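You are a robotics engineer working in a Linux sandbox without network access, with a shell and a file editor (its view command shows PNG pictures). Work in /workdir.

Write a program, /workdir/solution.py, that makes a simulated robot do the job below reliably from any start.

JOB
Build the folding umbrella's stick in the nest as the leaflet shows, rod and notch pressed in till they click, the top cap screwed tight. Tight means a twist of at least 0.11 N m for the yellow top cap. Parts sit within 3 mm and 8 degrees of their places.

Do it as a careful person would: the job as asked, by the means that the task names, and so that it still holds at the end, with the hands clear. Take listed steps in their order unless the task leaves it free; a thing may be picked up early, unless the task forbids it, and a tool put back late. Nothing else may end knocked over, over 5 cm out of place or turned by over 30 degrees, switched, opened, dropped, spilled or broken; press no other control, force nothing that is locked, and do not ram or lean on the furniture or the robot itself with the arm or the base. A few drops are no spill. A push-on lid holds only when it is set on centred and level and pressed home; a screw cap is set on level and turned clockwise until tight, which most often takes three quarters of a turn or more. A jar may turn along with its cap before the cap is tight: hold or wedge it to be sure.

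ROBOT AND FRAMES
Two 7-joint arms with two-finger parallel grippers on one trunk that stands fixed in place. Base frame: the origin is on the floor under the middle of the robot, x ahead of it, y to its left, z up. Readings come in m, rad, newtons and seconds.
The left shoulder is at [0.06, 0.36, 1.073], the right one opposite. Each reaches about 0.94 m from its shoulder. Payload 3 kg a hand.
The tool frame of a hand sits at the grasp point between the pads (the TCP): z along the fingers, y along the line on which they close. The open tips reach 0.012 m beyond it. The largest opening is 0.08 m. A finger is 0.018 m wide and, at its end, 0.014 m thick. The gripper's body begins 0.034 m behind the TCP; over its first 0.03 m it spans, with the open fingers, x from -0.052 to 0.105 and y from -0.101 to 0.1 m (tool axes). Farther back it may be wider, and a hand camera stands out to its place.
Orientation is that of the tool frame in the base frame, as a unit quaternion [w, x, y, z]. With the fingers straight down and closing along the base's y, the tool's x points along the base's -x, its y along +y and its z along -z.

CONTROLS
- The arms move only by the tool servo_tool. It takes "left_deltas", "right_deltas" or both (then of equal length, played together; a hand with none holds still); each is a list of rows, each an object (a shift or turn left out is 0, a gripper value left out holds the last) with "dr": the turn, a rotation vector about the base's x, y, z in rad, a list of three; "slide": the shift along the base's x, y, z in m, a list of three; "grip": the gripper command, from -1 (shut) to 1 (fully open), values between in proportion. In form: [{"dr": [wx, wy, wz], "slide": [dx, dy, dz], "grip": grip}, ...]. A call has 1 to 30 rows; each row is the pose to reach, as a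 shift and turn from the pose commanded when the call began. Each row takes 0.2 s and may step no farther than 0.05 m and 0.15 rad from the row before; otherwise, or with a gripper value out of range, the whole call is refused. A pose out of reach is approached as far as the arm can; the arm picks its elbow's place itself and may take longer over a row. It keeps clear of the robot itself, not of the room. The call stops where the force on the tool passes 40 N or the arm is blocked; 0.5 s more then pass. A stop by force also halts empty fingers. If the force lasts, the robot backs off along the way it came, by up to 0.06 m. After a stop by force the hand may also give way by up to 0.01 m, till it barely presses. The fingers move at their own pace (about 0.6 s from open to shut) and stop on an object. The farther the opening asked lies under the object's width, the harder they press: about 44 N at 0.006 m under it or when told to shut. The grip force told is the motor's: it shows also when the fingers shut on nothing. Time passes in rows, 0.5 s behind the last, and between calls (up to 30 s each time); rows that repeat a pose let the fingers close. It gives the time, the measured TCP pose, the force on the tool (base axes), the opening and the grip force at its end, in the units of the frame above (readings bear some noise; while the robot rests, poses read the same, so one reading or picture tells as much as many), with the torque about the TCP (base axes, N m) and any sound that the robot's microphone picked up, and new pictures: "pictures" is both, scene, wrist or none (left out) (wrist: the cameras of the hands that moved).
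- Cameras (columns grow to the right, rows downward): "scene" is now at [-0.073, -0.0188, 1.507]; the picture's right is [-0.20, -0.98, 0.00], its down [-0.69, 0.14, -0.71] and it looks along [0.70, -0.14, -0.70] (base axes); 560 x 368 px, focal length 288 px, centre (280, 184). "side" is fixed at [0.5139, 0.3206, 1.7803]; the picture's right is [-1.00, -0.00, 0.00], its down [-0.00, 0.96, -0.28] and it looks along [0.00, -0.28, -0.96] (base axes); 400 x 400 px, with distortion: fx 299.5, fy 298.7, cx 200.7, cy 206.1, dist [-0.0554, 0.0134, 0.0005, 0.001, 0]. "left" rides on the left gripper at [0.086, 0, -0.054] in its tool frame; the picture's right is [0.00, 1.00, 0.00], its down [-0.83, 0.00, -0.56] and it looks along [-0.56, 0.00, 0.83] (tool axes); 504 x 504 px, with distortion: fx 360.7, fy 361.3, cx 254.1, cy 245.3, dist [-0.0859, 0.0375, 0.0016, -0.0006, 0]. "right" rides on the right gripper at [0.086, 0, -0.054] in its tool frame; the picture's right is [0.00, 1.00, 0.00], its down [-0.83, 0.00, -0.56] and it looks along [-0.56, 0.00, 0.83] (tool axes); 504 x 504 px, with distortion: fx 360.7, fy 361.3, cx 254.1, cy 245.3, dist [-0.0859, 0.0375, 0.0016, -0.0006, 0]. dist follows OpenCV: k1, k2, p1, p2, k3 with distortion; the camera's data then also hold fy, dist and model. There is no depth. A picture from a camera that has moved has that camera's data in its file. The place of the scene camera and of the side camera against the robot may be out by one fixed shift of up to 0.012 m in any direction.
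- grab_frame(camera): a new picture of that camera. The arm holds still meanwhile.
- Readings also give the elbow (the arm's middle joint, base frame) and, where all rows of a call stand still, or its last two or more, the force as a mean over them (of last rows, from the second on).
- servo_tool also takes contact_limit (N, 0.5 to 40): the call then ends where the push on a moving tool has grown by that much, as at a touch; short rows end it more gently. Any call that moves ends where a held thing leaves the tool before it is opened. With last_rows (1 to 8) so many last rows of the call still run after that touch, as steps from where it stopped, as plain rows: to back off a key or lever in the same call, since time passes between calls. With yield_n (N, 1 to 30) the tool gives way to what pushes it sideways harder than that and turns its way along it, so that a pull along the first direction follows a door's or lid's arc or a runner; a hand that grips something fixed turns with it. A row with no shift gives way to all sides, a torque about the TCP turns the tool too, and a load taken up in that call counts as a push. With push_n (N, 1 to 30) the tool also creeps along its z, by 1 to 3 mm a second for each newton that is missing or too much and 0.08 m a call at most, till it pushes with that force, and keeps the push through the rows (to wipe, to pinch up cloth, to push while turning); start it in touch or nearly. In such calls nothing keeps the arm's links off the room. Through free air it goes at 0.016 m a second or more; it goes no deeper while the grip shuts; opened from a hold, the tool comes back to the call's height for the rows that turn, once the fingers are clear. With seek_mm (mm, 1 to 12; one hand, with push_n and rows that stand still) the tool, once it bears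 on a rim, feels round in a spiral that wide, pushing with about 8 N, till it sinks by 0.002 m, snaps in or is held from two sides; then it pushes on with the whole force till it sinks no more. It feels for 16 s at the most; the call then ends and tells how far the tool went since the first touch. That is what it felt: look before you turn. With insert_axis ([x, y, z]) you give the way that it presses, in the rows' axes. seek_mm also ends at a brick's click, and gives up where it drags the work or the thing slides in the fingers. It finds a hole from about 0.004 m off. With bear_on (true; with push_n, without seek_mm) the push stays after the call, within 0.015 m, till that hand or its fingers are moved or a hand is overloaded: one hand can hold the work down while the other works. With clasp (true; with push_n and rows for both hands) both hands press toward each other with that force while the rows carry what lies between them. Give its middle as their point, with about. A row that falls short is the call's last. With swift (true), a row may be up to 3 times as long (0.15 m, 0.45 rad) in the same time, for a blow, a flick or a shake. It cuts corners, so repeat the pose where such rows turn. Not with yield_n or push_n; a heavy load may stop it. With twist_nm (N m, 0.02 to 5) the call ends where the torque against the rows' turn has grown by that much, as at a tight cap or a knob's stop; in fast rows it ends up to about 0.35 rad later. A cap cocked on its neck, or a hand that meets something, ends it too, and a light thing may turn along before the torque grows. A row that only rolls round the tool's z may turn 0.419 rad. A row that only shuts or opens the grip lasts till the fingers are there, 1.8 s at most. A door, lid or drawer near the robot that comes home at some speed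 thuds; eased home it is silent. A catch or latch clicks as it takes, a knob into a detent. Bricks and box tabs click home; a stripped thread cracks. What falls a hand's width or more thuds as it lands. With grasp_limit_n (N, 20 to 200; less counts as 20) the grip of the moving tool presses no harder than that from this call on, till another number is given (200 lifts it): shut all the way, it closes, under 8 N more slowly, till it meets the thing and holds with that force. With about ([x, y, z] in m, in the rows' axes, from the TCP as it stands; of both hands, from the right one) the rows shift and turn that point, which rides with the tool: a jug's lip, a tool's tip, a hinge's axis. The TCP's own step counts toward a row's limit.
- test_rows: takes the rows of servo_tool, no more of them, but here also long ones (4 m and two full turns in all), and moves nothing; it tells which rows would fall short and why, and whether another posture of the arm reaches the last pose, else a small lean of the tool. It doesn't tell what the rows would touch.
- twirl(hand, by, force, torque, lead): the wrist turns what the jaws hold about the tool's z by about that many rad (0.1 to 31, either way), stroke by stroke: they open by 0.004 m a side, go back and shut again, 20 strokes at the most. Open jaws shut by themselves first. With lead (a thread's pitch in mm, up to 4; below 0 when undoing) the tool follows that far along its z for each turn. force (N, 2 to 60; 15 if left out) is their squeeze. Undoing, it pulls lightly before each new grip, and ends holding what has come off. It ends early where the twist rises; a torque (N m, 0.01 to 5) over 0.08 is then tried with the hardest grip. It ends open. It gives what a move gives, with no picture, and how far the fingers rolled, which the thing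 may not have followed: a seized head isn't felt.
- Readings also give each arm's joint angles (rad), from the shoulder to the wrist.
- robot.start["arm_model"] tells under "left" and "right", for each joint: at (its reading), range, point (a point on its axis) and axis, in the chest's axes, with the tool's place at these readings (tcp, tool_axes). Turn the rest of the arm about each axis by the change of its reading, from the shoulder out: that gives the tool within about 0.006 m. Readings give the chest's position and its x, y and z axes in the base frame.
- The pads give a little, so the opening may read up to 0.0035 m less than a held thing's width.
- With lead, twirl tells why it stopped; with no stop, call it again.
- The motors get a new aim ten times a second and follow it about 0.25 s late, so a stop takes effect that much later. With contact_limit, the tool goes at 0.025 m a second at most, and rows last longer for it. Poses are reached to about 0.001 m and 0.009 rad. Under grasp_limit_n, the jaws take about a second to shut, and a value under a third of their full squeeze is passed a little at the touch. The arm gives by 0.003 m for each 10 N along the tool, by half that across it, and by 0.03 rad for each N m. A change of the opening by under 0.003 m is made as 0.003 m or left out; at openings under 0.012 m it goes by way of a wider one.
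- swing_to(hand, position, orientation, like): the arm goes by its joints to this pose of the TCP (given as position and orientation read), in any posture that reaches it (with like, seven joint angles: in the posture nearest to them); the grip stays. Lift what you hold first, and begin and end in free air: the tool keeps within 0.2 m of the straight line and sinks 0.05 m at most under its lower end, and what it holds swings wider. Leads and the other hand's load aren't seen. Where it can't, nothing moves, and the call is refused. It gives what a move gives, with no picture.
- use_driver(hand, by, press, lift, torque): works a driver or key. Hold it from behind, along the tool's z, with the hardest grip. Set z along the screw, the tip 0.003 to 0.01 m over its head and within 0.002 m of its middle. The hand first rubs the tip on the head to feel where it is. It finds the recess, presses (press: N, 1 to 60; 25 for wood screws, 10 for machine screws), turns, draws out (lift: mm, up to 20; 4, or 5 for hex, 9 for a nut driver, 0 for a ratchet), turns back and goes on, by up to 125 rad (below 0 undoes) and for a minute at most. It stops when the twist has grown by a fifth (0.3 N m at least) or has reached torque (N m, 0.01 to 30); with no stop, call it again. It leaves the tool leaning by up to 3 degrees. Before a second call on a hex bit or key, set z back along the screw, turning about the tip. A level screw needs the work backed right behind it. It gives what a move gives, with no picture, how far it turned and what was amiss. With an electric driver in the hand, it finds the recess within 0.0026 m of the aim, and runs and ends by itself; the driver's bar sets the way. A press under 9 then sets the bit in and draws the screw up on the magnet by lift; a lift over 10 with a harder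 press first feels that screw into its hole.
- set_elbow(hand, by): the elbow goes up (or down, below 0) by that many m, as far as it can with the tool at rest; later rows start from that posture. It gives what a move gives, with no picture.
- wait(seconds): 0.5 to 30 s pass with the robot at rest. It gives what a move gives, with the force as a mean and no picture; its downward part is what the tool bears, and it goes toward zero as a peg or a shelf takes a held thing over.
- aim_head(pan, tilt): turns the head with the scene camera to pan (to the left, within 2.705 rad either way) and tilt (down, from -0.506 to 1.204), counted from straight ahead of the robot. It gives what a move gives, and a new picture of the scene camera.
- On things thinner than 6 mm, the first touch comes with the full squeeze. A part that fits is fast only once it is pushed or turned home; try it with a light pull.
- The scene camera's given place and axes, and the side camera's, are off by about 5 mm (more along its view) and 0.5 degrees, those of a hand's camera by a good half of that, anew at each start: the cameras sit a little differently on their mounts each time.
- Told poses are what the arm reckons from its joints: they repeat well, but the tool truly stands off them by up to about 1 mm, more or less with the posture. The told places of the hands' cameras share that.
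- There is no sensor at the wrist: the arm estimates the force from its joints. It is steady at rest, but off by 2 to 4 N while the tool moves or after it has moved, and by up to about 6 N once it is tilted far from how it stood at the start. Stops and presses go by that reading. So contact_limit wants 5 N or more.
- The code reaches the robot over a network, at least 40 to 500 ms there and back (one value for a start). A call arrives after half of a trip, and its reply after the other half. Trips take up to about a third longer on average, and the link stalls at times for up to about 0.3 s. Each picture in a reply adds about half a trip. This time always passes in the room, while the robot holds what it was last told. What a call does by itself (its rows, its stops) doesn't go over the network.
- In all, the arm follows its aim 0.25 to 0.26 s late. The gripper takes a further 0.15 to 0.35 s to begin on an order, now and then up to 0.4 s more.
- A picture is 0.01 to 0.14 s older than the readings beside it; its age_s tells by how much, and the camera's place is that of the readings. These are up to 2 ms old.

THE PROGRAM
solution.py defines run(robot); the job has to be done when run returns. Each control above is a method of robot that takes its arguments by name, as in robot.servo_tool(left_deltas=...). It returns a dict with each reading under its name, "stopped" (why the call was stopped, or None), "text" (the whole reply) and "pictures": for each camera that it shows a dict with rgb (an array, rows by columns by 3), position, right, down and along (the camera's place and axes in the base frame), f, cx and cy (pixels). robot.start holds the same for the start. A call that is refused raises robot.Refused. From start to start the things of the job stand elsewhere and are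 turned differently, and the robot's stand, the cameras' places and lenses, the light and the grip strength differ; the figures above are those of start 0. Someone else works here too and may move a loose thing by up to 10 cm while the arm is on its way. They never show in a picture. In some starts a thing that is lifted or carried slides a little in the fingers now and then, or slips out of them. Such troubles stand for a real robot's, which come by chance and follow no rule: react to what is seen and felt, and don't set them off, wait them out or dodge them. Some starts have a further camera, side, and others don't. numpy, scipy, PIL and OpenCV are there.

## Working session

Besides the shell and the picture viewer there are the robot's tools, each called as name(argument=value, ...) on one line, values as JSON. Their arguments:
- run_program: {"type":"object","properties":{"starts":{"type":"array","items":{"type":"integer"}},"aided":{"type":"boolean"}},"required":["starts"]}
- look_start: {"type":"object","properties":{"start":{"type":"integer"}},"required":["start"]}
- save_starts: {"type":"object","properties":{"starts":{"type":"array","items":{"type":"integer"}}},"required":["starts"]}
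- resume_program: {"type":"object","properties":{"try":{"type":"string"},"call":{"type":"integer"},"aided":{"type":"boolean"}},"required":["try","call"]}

Start 0 reads:
time_s: 0.0
left_position: [0.4814, 0.0597, 0.9685]
left_orientation: [0.0, 0.0, 1.0, 0.0]
left_ft_force: [0.0, 0.0, 0.0]
left_ft_torque: [0.0, 0.0, 0.0]
left_opening: 0.08
left_grasp_force: 0.1
left_joint angles: [0.48, 0.047, 0.14, 2.299, -0.009, 0.798, 0.625]
left_elbow: [0.14, 0.3049, 1.3849]
right_position: [0.4825, -0.4443, 0.9752]
right_orientation: [0.001, 0.0, 1.0, 0.0]
right_ft_force: [0.0, 0.0, 0.0]
right_ft_torque: [0.0, 0.0, 0.0]
right_opening: 0.08
right_grasp_force: 0.1
right_joint angles: [-0.218, -0.208, 0.023, 2.576, 0.007, 0.773, -0.202]
right_elbow: [0.075, -0.362, 1.399]
chest position: [0.0001, -0.0001, 1.0729]
chest axes: [[1.0, -0.0002, 0.0], [0.0002, 1.0, 0.0], [0.0, 0.0, 1.0]]
head pan, tilt: [-0.202, 0.775]
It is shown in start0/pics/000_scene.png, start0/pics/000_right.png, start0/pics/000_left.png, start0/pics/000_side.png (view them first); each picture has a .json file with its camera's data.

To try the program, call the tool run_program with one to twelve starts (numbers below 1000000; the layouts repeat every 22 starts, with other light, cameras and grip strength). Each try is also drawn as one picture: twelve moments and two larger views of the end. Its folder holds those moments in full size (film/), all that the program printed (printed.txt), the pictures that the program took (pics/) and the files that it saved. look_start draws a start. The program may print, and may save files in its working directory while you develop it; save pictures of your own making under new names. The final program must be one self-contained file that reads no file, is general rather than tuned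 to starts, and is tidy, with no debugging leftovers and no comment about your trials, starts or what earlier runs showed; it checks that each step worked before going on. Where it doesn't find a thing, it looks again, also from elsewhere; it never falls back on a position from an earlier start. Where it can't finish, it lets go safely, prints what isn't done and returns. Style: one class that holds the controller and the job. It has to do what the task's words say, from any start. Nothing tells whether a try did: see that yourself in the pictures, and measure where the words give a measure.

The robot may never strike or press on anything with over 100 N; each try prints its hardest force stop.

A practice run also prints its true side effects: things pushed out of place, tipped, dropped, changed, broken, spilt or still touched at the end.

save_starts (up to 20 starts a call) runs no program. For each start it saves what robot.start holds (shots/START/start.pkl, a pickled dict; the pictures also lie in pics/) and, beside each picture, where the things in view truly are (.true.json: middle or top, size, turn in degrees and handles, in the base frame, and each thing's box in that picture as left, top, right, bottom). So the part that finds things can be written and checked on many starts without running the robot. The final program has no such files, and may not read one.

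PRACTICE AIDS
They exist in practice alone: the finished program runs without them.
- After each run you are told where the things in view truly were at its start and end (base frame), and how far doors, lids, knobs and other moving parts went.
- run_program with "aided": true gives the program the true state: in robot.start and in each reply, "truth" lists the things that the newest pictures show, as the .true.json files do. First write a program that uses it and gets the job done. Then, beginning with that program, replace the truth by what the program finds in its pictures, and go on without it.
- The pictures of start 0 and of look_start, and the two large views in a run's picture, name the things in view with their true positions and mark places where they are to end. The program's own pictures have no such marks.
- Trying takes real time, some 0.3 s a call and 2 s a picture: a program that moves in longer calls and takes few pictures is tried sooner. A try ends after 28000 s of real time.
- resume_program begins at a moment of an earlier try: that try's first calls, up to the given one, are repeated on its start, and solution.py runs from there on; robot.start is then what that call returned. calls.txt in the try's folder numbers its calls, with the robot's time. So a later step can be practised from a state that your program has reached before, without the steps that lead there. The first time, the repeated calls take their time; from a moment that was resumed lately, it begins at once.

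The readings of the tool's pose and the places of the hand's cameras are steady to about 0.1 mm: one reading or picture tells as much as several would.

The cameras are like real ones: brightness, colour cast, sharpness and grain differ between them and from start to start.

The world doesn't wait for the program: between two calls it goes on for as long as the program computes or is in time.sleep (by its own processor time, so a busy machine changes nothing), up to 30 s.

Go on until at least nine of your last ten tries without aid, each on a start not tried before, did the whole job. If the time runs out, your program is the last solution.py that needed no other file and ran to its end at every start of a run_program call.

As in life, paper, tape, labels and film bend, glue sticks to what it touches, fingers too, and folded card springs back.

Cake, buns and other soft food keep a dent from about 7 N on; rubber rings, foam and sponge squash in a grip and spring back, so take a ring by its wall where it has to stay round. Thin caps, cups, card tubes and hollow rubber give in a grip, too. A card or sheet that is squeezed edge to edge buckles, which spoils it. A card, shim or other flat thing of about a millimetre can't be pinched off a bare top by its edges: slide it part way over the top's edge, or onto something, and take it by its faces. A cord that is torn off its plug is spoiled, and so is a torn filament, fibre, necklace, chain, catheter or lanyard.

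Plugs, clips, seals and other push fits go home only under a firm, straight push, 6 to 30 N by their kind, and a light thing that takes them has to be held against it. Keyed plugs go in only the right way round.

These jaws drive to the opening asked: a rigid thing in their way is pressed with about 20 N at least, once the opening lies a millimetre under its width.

```bash
cd /workdir; ls -laR . | head -50; for f in start0/pics/*.json; do echo $f; cat $f; echo; done; nproc; python3 -V
```

```text
.:
total 16
drwxr-xr-x  4 agent agent 4096 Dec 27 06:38 .
drwxr-xr-x 22 root  root  4096 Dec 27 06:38 ..
drwxr-xr-x  2 agent agent 4096 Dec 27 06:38 pics
drwxr-xr-x  3 agent agent 4096 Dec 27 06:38 start0

./pics:
total 8
drwxr-xr-x 2 agent agent 4096 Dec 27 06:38 .
drwxr-xr-x 4 agent agent 4096 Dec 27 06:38 ..

./start0:
total 12
drwxr-xr-x 3 agent agent 4096 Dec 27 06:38 .
drwxr-xr-x 4 agent agent 4096 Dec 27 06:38 ..
drwxr-xr-x 2 agent agent 4096 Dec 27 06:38 pics

./start0/pics:
total 1176
drwxr-xr-x 2 agent agent   4096 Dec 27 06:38 .
drwxr-xr-x 3 agent agent   4096 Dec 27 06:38 ..
-rw-r--r-- 1 agent agent    271 Jan  1  1970 000_left.json
-rw-r--r-- 1 agent agent 289073 Jan  1  1970 000_left.png
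-rw-r--r-- 1 agent agent    276 Jan  1  1970 000_right.json
-rw-r--r-- 1 agent agent 357775 Jan  1  1970 000_right.png
-rw-r--r-- 1 agent agent    199 Jan  1  1970 000_scene.json
-rw-r--r-- 1 agent agent 291865 Jan  1  1970 000_scene.png
-rw-r--r-- 1 agent agent    273 Jan  1  1970 000_side.json
-rw-r--r-- 1 agent agent 231755 Jan  1  1970 000_side.png
start0/pics/000_left.json
{"position": [0.396, 0.0595, 1.0218], "right": [0.0, 1.0, -0.0005], "down": [0.8267, 0.0003, 0.5628], "along": [0.5628, -0.0003, -0.8267], "f": 360.7, "cx": 254.1, "cy": 245.3, "fy": 361.3, "dist": [-0.0859, 0.0375, 0.0016, -0.0006, 0], "model": "radial", "age_s": 0.036}
start0/pics/000_right.json
{"position": [0.3968, -0.4448, 1.0295], "right": [-0.0008, 1.0, -0.001], "down": [0.8263, 0.0012, 0.5634], "along": [0.5634, -0.0003, -0.8263], "f": 360.7, "cx": 254.1, "cy": 245.3, "fy": 361.3, "dist": [-0.0859, 0.0375, 0.0016, -0.0006, 0], "model": "radial", "age_s": 0.028}
start0/pics/000_scene.json
{"position": [-0.073, -0.0188, 1.507], "right": [-0.2018, -0.9794, 0.0], "down": [-0.6853, 0.1412, -0.7144], "along": [0.6997, -0.1442, -0.6997], "f": 288.0, "cx": 280.0, "cy": 184.0, "age_s": 0.031}
start0/pics/000_side.json
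{"position": [0.5139, 0.3206, 1.7803], "right": [-1.0, -0.0049, 0.0], "down": [-0.0047, 0.9605, -0.2781], "along": [0.0014, -0.2781, -0.9606], "f": 299.5, "cx": 200.7, "cy": 206.1, "fy": 298.7, "dist": [-0.0554, 0.0134, 0.0005, 0.001, 0], "model": "radial", "age_s": 0.019}
2
Python 3.13.15
```

View /workdir/start0/pics/000_scene.png

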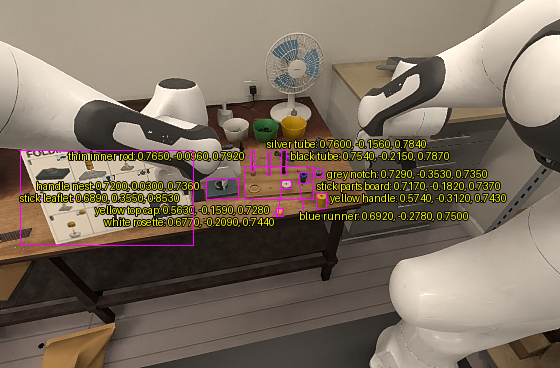

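View /workdir/start0/pics/000_right.png

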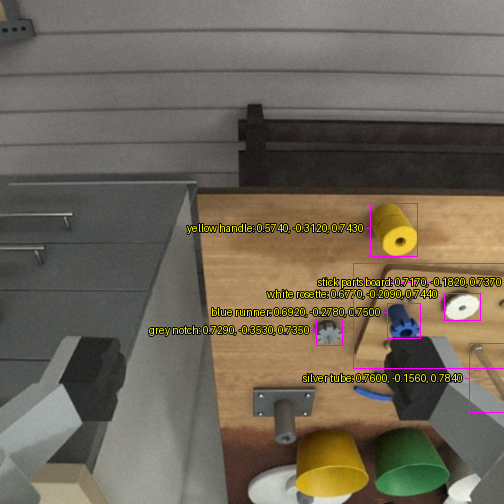

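View /workdir/start0/pics/000_left.png

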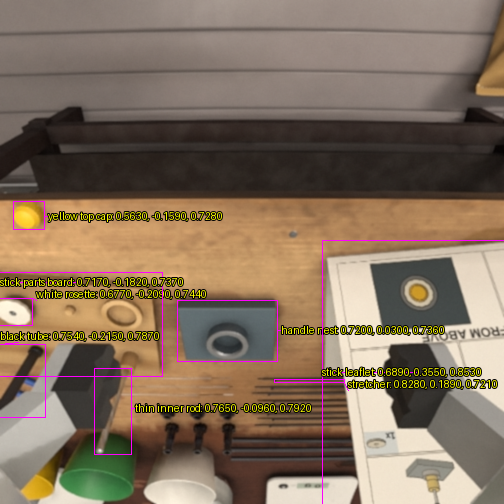

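View /workdir/start0/pics/000_side.png

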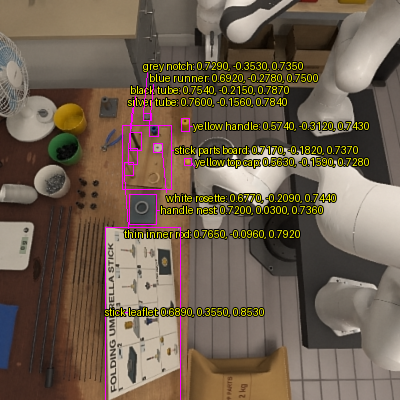

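save_starts(starts=[0,1,2,3,4,5,6,7,8,9,10,11,12,13,14,15,16,17,18,19])

```text
shots/0: start.pkl, pics/000_scene.true.json, pics/000_right.true.json, pics/000_left.true.json, pics/000_side.true.json
shots/1: start.pkl, pics/000_scene.true.json, pics/000_right.true.json, pics/000_left.true.json, pics/000_side.true.json
shots/2: start.pkl, pics/000_scene.true.json, pics/000_right.true.json, pics/000_left.true.json, pics/000_side.true.json
shots/3: start.pkl, pics/000_scene.true.json, pics/000_right.true.json, pics/000_left.true.json, pics/000_side.true.json
shots/4: start.pkl, pics/000_scene.true.json, pics/000_right.true.json, pics/000_left.true.json, pics/000_side.true.json
shots/5: start.pkl, pics/000_scene.true.json, pics/000_right.true.json, pics/000_left.true.json, pics/000_side.true.json
shots/6: start.pkl, pics/000_scene.true.json, pics/000_right.true.json, pics/000_left.true.json, pics/000_side.true.json
shots/7: start.pkl, pics/000_scene.true.json, pics/000_right.true.json, pics/000_left.true.json, pics/000_side.true.json
shots/8: start.pkl, pics/000_scene.true.json, pics/000_right.true.json, pics/000_left.true.json, pics/000_side.true.json
shots/9: start.pkl, pics/000_scene.true.json, pics/000_right.true.json, pics/000_left.true.json, pics/000_side.true.json
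shots/10: start.pkl, pics/000_scene.true.json, pics/000_right.true.json, pics/000_left.true.json, pics/000_side.true.json
shots/11: start.pkl, pics/000_scene.true.json, pics/000_right.true.json, pics/000_left.true.json, pics/000_side.true.json
shots/12: start.pkl, pics/000_scene.true.json, pics/000_right.true.json, pics/000_left.true.json, pics/000_side.true.json
shots/13: start.pkl, pics/000_scene.true.json, pics/000_right.true.json, pics/000_left.true.json, pics/000_side.true.json
shots/14: start.pkl, pics/000_scene.true.json, pics/000_right.true.json, pics/000_left.true.json, pics/000_side.true.json
shots/15: start.pkl, pics/000_scene.true.json, pics/000_right.true.json, pics/000_left.true.json, pics/000_side.true.json
shots/16: start.pkl, pics/000_scene.true.json, pics/000_right.true.json, pics/000_left.true.json, pics/000_side.true.json
shots/17: start.pkl, pics/000_scene.true.json, pics/000_right.true.json, pics/000_left.true.json, pics/000_side.true.json
shots/18: start.pkl, pics/000_scene.true.json, pics/000_right.true.json, pics/000_left.true.json, pics/000_side.true.json
shots/19: start.pkl, pics/000_scene.true.json, pics/000_right.true.json, pics/000_left.true.json, pics/000_side.true.json
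```

```bash
cd /workdir; ls -R shots/0; for f in shots/0/pics/*.true.json; do echo $f; cat $f; echo; done; python3 -c "
import pickle
s=pickle.load(open('shots/0/start.pkl','rb'))
for k,v in s.items():
    if k=='pictures':
        for c,p in v.items(): print(c,{a:(b if a!='rgb' else b.shape) for a,b in p.items()})
    else: print(k,':',v)
"
```

```text
shots/0:
pics
start.pkl

shots/0/pics:
000_left.json
000_left.png
000_left.true.json
000_right.json
000_right.png
000_right.true.json
000_scene.json
000_scene.png
000_scene.true.json
000_side.json
000_side.png
000_side.true.json
shots/0/pics/000_left.true.json
{"time_s": 0.0, "things": [{"name": "yellow handle", "centre": [0.574, -0.312, 0.743], "size": [0.032, 0.032, 0.046], "yaw": 70.0, "tilt": 0, "foot_top_z": [0.72, 0.766]}, {"name": "silver tube", "centre": [0.76, -0.156, 0.784], "size": [0.013, 0.014, 0.104], "yaw": -95.0, "tilt": 0, "foot_top_z": [0.732, 0.836]}, {"name": "black tube", "centre": [0.754, -0.215, 0.787], "size": [0.017, 0.018, 0.11], "yaw": -95.0, "tilt": 0, "foot_top_z": [0.732, 0.842], "box": [-9, 344, 45, 417]}, {"name": "blue runner", "centre": [0.692, -0.278, 0.75], "size": [0.031, 0.031, 0.036], "yaw": -107.0, "tilt": 0, "foot_top_z": [0.732, 0.768]}, {"name": "white rosette", "centre": [0.677, -0.209, 0.744], "size": [0.038, 0.038, 0.004], "yaw": -95.0, "tilt": 0, "foot_top_z": [0.742, 0.746], "box": [-5, 298, 32, 325]}, {"name": "thin inner rod", "centre": [0.765, -0.096, 0.792], "size": [0.007, 0.007, 0.12], "yaw": -95.0, "tilt": 0, "foot_top_z": [0.732, 0.852], "box": [94, 368, 131, 454]}, {"name": "grey notch", "centre": [0.729, -0.353, 0.735], "size": [0.031, 0.031, 0.03], "yaw": -63.0, "tilt": 0, "foot_top_z": [0.72, 0.75]}, {"name": "yellow top cap", "centre": [0.563, -0.159, 0.728],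 "size": [0.025, 0.025, 0.017], "yaw": 45.0, "tilt": 0, "foot_top_z": [0.72, 0.737], "box": [13, 201, 44, 229]}, {"name": "handle nest", "centre": [0.72, 0.03, 0.736], "size": [0.11, 0.09, 0.032], "yaw": -90.0, "tilt": 0, "foot_top_z": [0.72, 0.752], "box": [177, 300, 277, 361]}, {"name": "stick leaflet", "centre": [0.689, 0.355, 0.853], "size": [0.42, 0.193, 0.265], "yaw": -84.0, "tilt": 0, "foot_top_z": [0.72, 0.985], "box": [322, 240, 517, 509]}, {"name": "stick parts board", "centre": [0.717, -0.182, 0.737], "size": [0.25, 0.15, 0.034], "yaw": -95.0, "tilt": 0, "foot_top_z": [0.72, 0.754], "box": [-10, 272, 162, 376]}, {"name": "stretcher", "centre": [0.828, 0.189, 0.721], "moves": "turns", "axis": [0.0, 0.0, 1.0], "pivot": [0.828, 0.295, 0.721], "now": 0.0, "shut_open": [0.0, 165.0], "box": [274, 379, 344, 382]}]}
shots/0/pics/000_right.true.json
{"time_s": 0.0, "things": [{"name": "yellow handle", "centre": [0.574, -0.312, 0.743], "size": [0.032, 0.032, 0.046], "yaw": 70.0, "tilt": 0, "foot_top_z": [0.72, 0.766], "box": [370, 203, 417, 256]}, {"name": "silver tube", "centre": [0.76, -0.156, 0.784], "size": [0.013, 0.014, 0.104], "yaw": -95.0, "tilt": 0, "foot_top_z": [0.732, 0.836], "box": [469, 343, 516, 412]}, {"name": "black tube", "centre": [0.754, -0.215, 0.787], "size": [0.017, 0.018, 0.11], "yaw": -95.0, "tilt": 0, "foot_top_z": [0.732, 0.842]}, {"name": "blue runner", "centre": [0.692, -0.278, 0.75], "size": [0.031, 0.031, 0.036], "yaw": -107.0, "tilt": 0, "foot_top_z": [0.732, 0.768], "box": [387, 303, 420, 338]}, {"name": "white rosette", "centre": [0.677, -0.209, 0.744], "size": [0.038, 0.038, 0.004], "yaw": -95.0, "tilt": 0, "foot_top_z": [0.742, 0.746], "box": [444, 293, 480, 320]}, {"name": "thin inner rod", "centre": [0.765, -0.096, 0.792], "size": [0.007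, 0.007, 0.12], "yaw": -95.0, "tilt": 0, "foot_top_z": [0.732, 0.852]}, {"name": "grey notch", "centre": [0.729, -0.353, 0.735], "size": [0.031, 0.031, 0.03], "yaw": -63.0, "tilt": 0, "foot_top_z": [0.72, 0.75], "box": [316, 319, 342, 345]}, {"name": "yellow top cap", "centre": [0.563, -0.159, 0.728], "size": [0.025, 0.025, 0.017], "yaw": 45.0, "tilt": 0, "foot_top_z": [0.72, 0.737]}, {"name": "handle nest", "centre": [0.72, 0.03, 0.736], "size": [0.11, 0.09, 0.032], "yaw": -90.0, "tilt": 0, "foot_top_z": [0.72, 0.752]}, {"name": "stick leaflet", "centre": [0.689, 0.355, 0.853], "size": [0.42, 0.193, 0.265], "yaw": -84.0, "tilt": 0, "foot_top_z": [0.72, 0.985]}, {"name": "stick parts board", "centre": [0.717, -0.182, 0.737], "size": [0.25, 0.15, 0.034], "yaw": -95.0, "tilt": 0, "foot_top_z": [0.72, 0.754], "box": [353, 263, 517, 368]}, {"name": "stretcher", "centre": [0.828, 0.189, 0.721], "moves": "turns", "axis": [0.0, 0.0, 1.0], "pivot": [0.828, 0.295, 0.721], "now": 0.0, "shut_open": [0.0, 165.0]}]}
shots/0/pics/000_scene.true.json
{"time_s": 0.0, "things": [{"name": "yellow handle", "centre": [0.574, -0.312, 0.743], "size": [0.032, 0.032, 0.046], "yaw": 70.0, "tilt": 0, "foot_top_z": [0.72, 0.766], "box": [316, 193, 326, 208]}, {"name": "silver tube", "centre": [0.76, -0.156, 0.784], "size": [0.013, 0.014, 0.104], "yaw": -95.0, "tilt": 0, "foot_top_z": [0.732, 0.836], "box": [267, 152, 270, 175]}, {"name": "black tube", "centre": [0.754, -0.215, 0.787], "size": [0.017, 0.018, 0.11], "yaw": -95.0, "tilt": 0, "foot_top_z": [0.732, 0.842], "box": [281, 150, 286, 174]}, {"name": "blue runner", "centre": [0.692, -0.278, 0.75], "size": [0.031, 0.031, 0.036], "yaw": -107.0, "tilt": 0, "foot_top_z": [0.732, 0.768], "box": [299, 172, 308, 183]}, {"name": "white rosette", "centre":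 [0.677, -0.209, 0.744], "size": [0.038, 0.038, 0.004], "yaw": -95.0, "tilt": 0, "foot_top_z": [0.742, 0.746], "box": [281, 180, 291, 188]}, {"name": "thin inner rod", "centre": [0.765, -0.096, 0.792], "size": [0.007, 0.007, 0.12], "yaw": -95.0, "tilt": 0, "foot_top_z": [0.732, 0.852], "box": [251, 150, 254, 171]}, {"name": "grey notch", "centre": [0.729, -0.353, 0.735], "size": [0.031, 0.031, 0.03], "yaw": -63.0, "tilt": 0, "foot_top_z": [0.72, 0.75], "box": [315, 169, 323, 176]}, {"name": "yellow top cap", "centre": [0.563, -0.159, 0.728], "size": [0.025, 0.025, 0.017], "yaw": 45.0, "tilt": 0, "foot_top_z": [0.72, 0.737], "box": [276, 208, 283, 216]}, {"name": "handle nest", "centre": [0.72, 0.03, 0.736], "size": [0.11, 0.09, 0.032], "yaw": -90.0, "tilt": 0, "foot_top_z": [0.72, 0.752], "box": [206, 178, 238, 199]}, {"name": "stick leaflet", "centre": [0.689, 0.355, 0.853], "size": [0.42, 0.193, 0.265], "yaw": -84.0, "tilt": 0, "foot_top_z": [0.72, 0.985], "box": [20, 150, 193, 245]}, {"name": "stick parts board", "centre": [0.717, -0.182, 0.737], "size": [0.25, 0.15, 0.034], "yaw": -95.0, "tilt": 0, "foot_top_z": [0.72, 0.754], "box": [244, 166, 313, 199]}, {"name": "stretcher", "centre": [0.828, 0.189, 0.721], "moves": "turns", "axis": [0.0, 0.0, 1.0], "pivot": [0.828, 0.295, 0.721], "now": 0.0, "shut_open": [0.0, 165.0]}]}
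shots/0/pics/000_side.true.json
{"time_s": 0.0, "things": [{"name": "yellow handle", "centre": [0.574, -0.312, 0.743], "size": [0.032, 0.032, 0.046], "yaw": 70.0, "tilt": 0, "foot_top_z": [0.72, 0.766], "box": [181, 118, 189, 131]}, {"name": "silver tube", "centre": [0.76, -0.156, 0.784], "size": [0.013, 0.014, 0.104], "yaw": -95.0, "tilt": 0, "foot_top_z": [0.732, 0.836], "box": [128, 148, 137, 164]}, {"name": "black tube", "centre": [0.754, -0.215, 0.787], "size": [0.017, 0.018, 0.11], "yaw": -95.0, "tilt": 0, "foot_top_z": [0.732, 0.842], "box": [130, 132, 141, 150]}, {"name": "blue runner", "centre": [0.692, -0.278, 0.75], "size": [0.031, 0.031, 0.036], "yaw": -107.0, "tilt": 0, "foot_top_z": [0.732, 0.768], "box": [149, 125, 158, 136]}, {"name": "white rosette", "centre": [0.677, -0.209, 0.744], "size": [0.038, 0.038, 0.004], "yaw": -95.0, "tilt": 0, "foot_top_z": [0.742, 0.746], "box": [153, 143, 162, 152]}, {"name": "thin inner rod", "centre": [0.765, -0.096, 0.792], "size": [0.007, 0.007, 0.12], "yaw": -95.0, "tilt": 0, "foot_top_z": [0.732, 0.852], "box": [124, 162, 133, 175]}, {"name": "grey notch", "centre": [0.729, -0.353, 0.735], "size": [0.031, 0.031, 0.03], "yaw": -63.0, "tilt": 0, "foot_top_z": [0.72, 0.75], "box": [143, 113, 151, 120]}, {"name": "yellow top cap", "centre": [0.563, -0.159, 0.728], "size": [0.025, 0.025, 0.017], "yaw": 45.0, "tilt": 0, "foot_top_z": [0.72, 0.737], "box": [184, 158, 191, 165]}, {"name": "handle nest", "centre": [0.72, 0.03, 0.736], "size": [0.11, 0.09, 0.032], "yaw": -90.0, "tilt": 0, "foot_top_z": [0.72, 0.752], "box": [129, 194, 156, 224]}, {"name": "stick leaflet", "centre": [0.689, 0.355, 0.853], "size": [0.42, 0.193, 0.265], "yaw": -84.0, "tilt": 0, "foot_top_z": [0.72, 0.985], "box": [105, 227, 180, 401]}, {"name": "stick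 parts board", "centre": [0.717, -0.182, 0.737], "size": [0.25, 0.15, 0.034], "yaw": -95.0, "tilt": 0, "foot_top_z": [0.72, 0.754], "box": [122, 125, 171, 189]}, {"name": "stretcher", "centre": [0.828, 0.189, 0.721], "moves": "turns", "axis": [0.0, 0.0, 1.0], "pivot": [0.828, 0.295, 0.721], "now": 0.0, "shut_open": [0.0, 165.0]}]}
stopped : None
text : time_s: 0.0
left_position: [0.4814, 0.0597, 0.9685]
left_orientation: [0.0, 0.0, 1.0, 0.0]
left_ft_force: [0.0, 0.0, 0.0]
left_ft_torque: [0.0, 0.0, 0.0]
left_opening: 0.08
left_grasp_force: 0.1
left_joint angles: [0.48, 0.047, 0.14, 2.299, -0.009, 0.798, 0.625]
left_elbow: [0.14, 0.3049, 1.3849]
right_position: [0.4825, -0.4443, 0.9752]
right_orientation: [0.001, 0.0, 1.0, 0.0]
right_ft_force: [0.0, 0.0, 0.0]
right_ft_torque: [0.0, 0.0, 0.0]
right_opening: 0.08
right_grasp_force: 0.1
right_joint angles: [-0.218, -0.208, 0.023, 2.576, 0.007, 0.773, -0.202]
right_elbow: [0.075, -0.362, 1.399]
chest position: [0.0001, -0.0001, 1.0729]
chest axes: [[1.0, -0.0002, 0.0], [0.0002, 1.0, 0.0], [0.0, 0.0, 1.0]]
head pan, tilt: [-0.202, 0.775]
time_s : 0.0
left_position : [0.4814, 0.0597, 0.9685]
left_orientation : [0.0, 0.0, 1.0, 0.0]
left_ft_force : [0.0, 0.0, 0.0]
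left_ft_torque : [0.0, 0.0, 0.0]
left_opening : 0.08
left_grasp_force : 0.1
left_joint angles : [0.48, 0.047, 0.14, 2.299, -0.009, 0.798, 0.625]
left_elbow : [0.14, 0.3049, 1.3849]
right_position : [0.4825, -0.4443, 0.9752]
right_orientation : [0.001, 0.0, 1.0, 0.0]
right_ft_force : [0.0, 0.0, 0.0]
right_ft_torque : [0.0, 0.0, 0.0]
right_opening : 0.08
right_grasp_force : 0.1
right_joint angles : [-0.218, -0.208, 0.023, 2.576, 0.007, 0.773, -0.202]
right_elbow : [0.075, -0.362, 1.399]
chest position : [0.0001, -0.0001, 1.0729]
chest axes : [[1.0, -0.0002, 0.0], [0.0002, 1.0, 0.0], [0.0, 0.0, 1.0]]
head pan, tilt : [-0.202, 0.775]
scene {'position': array([-0.073 , -0.0188,  1.507 ]), 'right': array([-0.2018, -0.9794,  0.    ]), 'down': array([-0.6853,  0.1412, -0.7144]), 'along': array([ 0.6997, -0.1442, -0.6997]), 'f': 288.0, 'cx': 280.0, 'cy': 184.0, 'age_s': 0.031, 'rgb': (368, 560, 3)}
right {'position': array([ 0.3968, -0.4448,  1.0295]), 'right': array([-8.e-04,  1.e+00, -1.e-03]), 'down': array([0.8263, 0.0012, 0.5634]), 'along': array([ 5.634e-01, -3.000e-04, -8.263e-01]), 'f': 360.7, 'cx': 254.1, 'cy': 245.3, 'fy': 361.3, 'dist': array([-0.0859,  0.0375,  0.0016, -0.0006,  0.    ]), 'model': 'radial', 'age_s': 0.028, 'rgb': (504, 504, 3)}
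left {'position': array([0.396 , 0.0595, 1.0218]), 'right': array([ 0.e+00,  1.e+00, -5.e-04]), 'down': array([8.267e-01, 3.000e-04, 5.628e-01]), 'along': array([ 5.628e-01, -3.000e-04, -8.267e-01]), 'f': 360.7, 'cx': 254.1, 'cy': 245.3, 'fy': 361.3, 'dist': array([-0.0859,  0.0375,  0.0016, -0.0006,  0.    ]), 'model': 'radial', 'age_s': 0.036, 'rgb': (504, 504, 3)}
side {'position': array([0.5139, 0.3206, 1.7803]), 'right': array([-1.    , -0.0049,  0.    ]), 'down': array([-0.0047,  0.9605, -0.2781]), 'along': array([ 0.0014, -0.2781, -0.9606]), 'f': 299.5, 'cx': 200.7, 'cy': 206.1, 'fy': 298.7, 'dist': array([-0.0554,  0.0134,  0.0005,  0.001 ,  0.    ]), 'model': 'radial', 'age_s': 0.019, 'rgb': (400, 400, 3)}
arm_model : {'left': {'at': [0.47927, 0.04625, 0.1398, 2.29842, -0.00925, 0.79692, 0.62483], 'range': [[-2.86234, 2.86234], [-1.72788, 1.72788], [-2.86234, 2.86234], [0.10472, 3.03687], [-2.86234, 2.86234], [-0.57596, 3.12414], [-3.64774, 2.07694]], 'point': [[0.06, 0.36, 0.0], [0.06, 0.36, 0.0], [0.073, 0.3533, 0.3157], [0.1401, 0.3054, 0.3119], [0.41, 0.1115, 0.1026], [0.41, 0.1115, 0.1026], [0.4814, 0.0599, -0.0044]], 'axis': [[0.0, 0.0, -1.0], [0.4611, 0.8873, 0.0], [-0.0411, 0.0213, -0.9989], [0.5802, 0.8144, -0.0065], [-0.5801, 0.4188, 0.6987], [0.5854, 0.8107, 0.0001], [-0.0003, 0.0001, 1.0]], 'slides': [False, False, False, False, False, False, False], 'tcp': [0.4814, 0.0599, -0.1044], 'tool_axes': [[-1.0, 0.0007, -0.0003], [0.0007, 1.0, -0.0001], [0.0003, -0.0001, -1.0]]}, 'right': {'at': [-0.21869, -0.20857, 0.02217, 2.57646, 0.00646, 0.77266, -0.20159], 'range': [[-2.86234, 2.86234], [-1.72788, 1.72788], [-2.86234, 2.86234], [0.10472, 3.03687], [-2.86234, 2.86234], [-0.57596, 3.12414], [-3.64774, 2.07694]], 'point': [[0.06, -0.36, 0.0], [0.06, -0.36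, 0.0], [-0.0039, -0.3458, 0.3092], [0.0753, -0.3615, 0.3262], [0.3961, -0.4265, 0.1092], [0.3961, -0.4265, 0.1092], [0.4825, -0.4442, 0.0023]], 'axis': [[0.0, 0.0, 1.0], [0.2169, 0.9762, 0.0], [-0.2021, 0.0449, 0.9783], [0.1956, 0.9807, -0.0046], [0.6846, -0.1399, -0.7154], [0.2001, 0.9798, -0.0001], [0.001, -0.0003, -1.0]], 'slides': [False, False, False, False, False, False, False], 'tcp': [0.4826, -0.4442, -0.0977], 'tool_axes': [[-1.0, -0.0001, -0.001], [-0.0001, 1.0, -0.0003], [0.001, -0.0003, -1.0]]}}
```

save_starts(starts=[20,21,22,23,44])

```text
shots/20: start.pkl, pics/000_scene.true.json, pics/000_right.true.json, pics/000_left.true.json, pics/000_side.true.json
shots/21: start.pkl, pics/000_scene.true.json, pics/000_right.true.json, pics/000_left.true.json, pics/000_side.true.json
shots/22: start.pkl, pics/000_scene.true.json, pics/000_right.true.json, pics/000_left.true.json, pics/000_side.true.json
shots/23: start.pkl, pics/000_scene.true.json, pics/000_right.true.json, pics/000_left.true.json, pics/000_side.true.json
shots/44: start.pkl, pics/000_scene.true.json, pics/000_right.true.json, pics/000_left.true.json, pics/000_side.true.json
```

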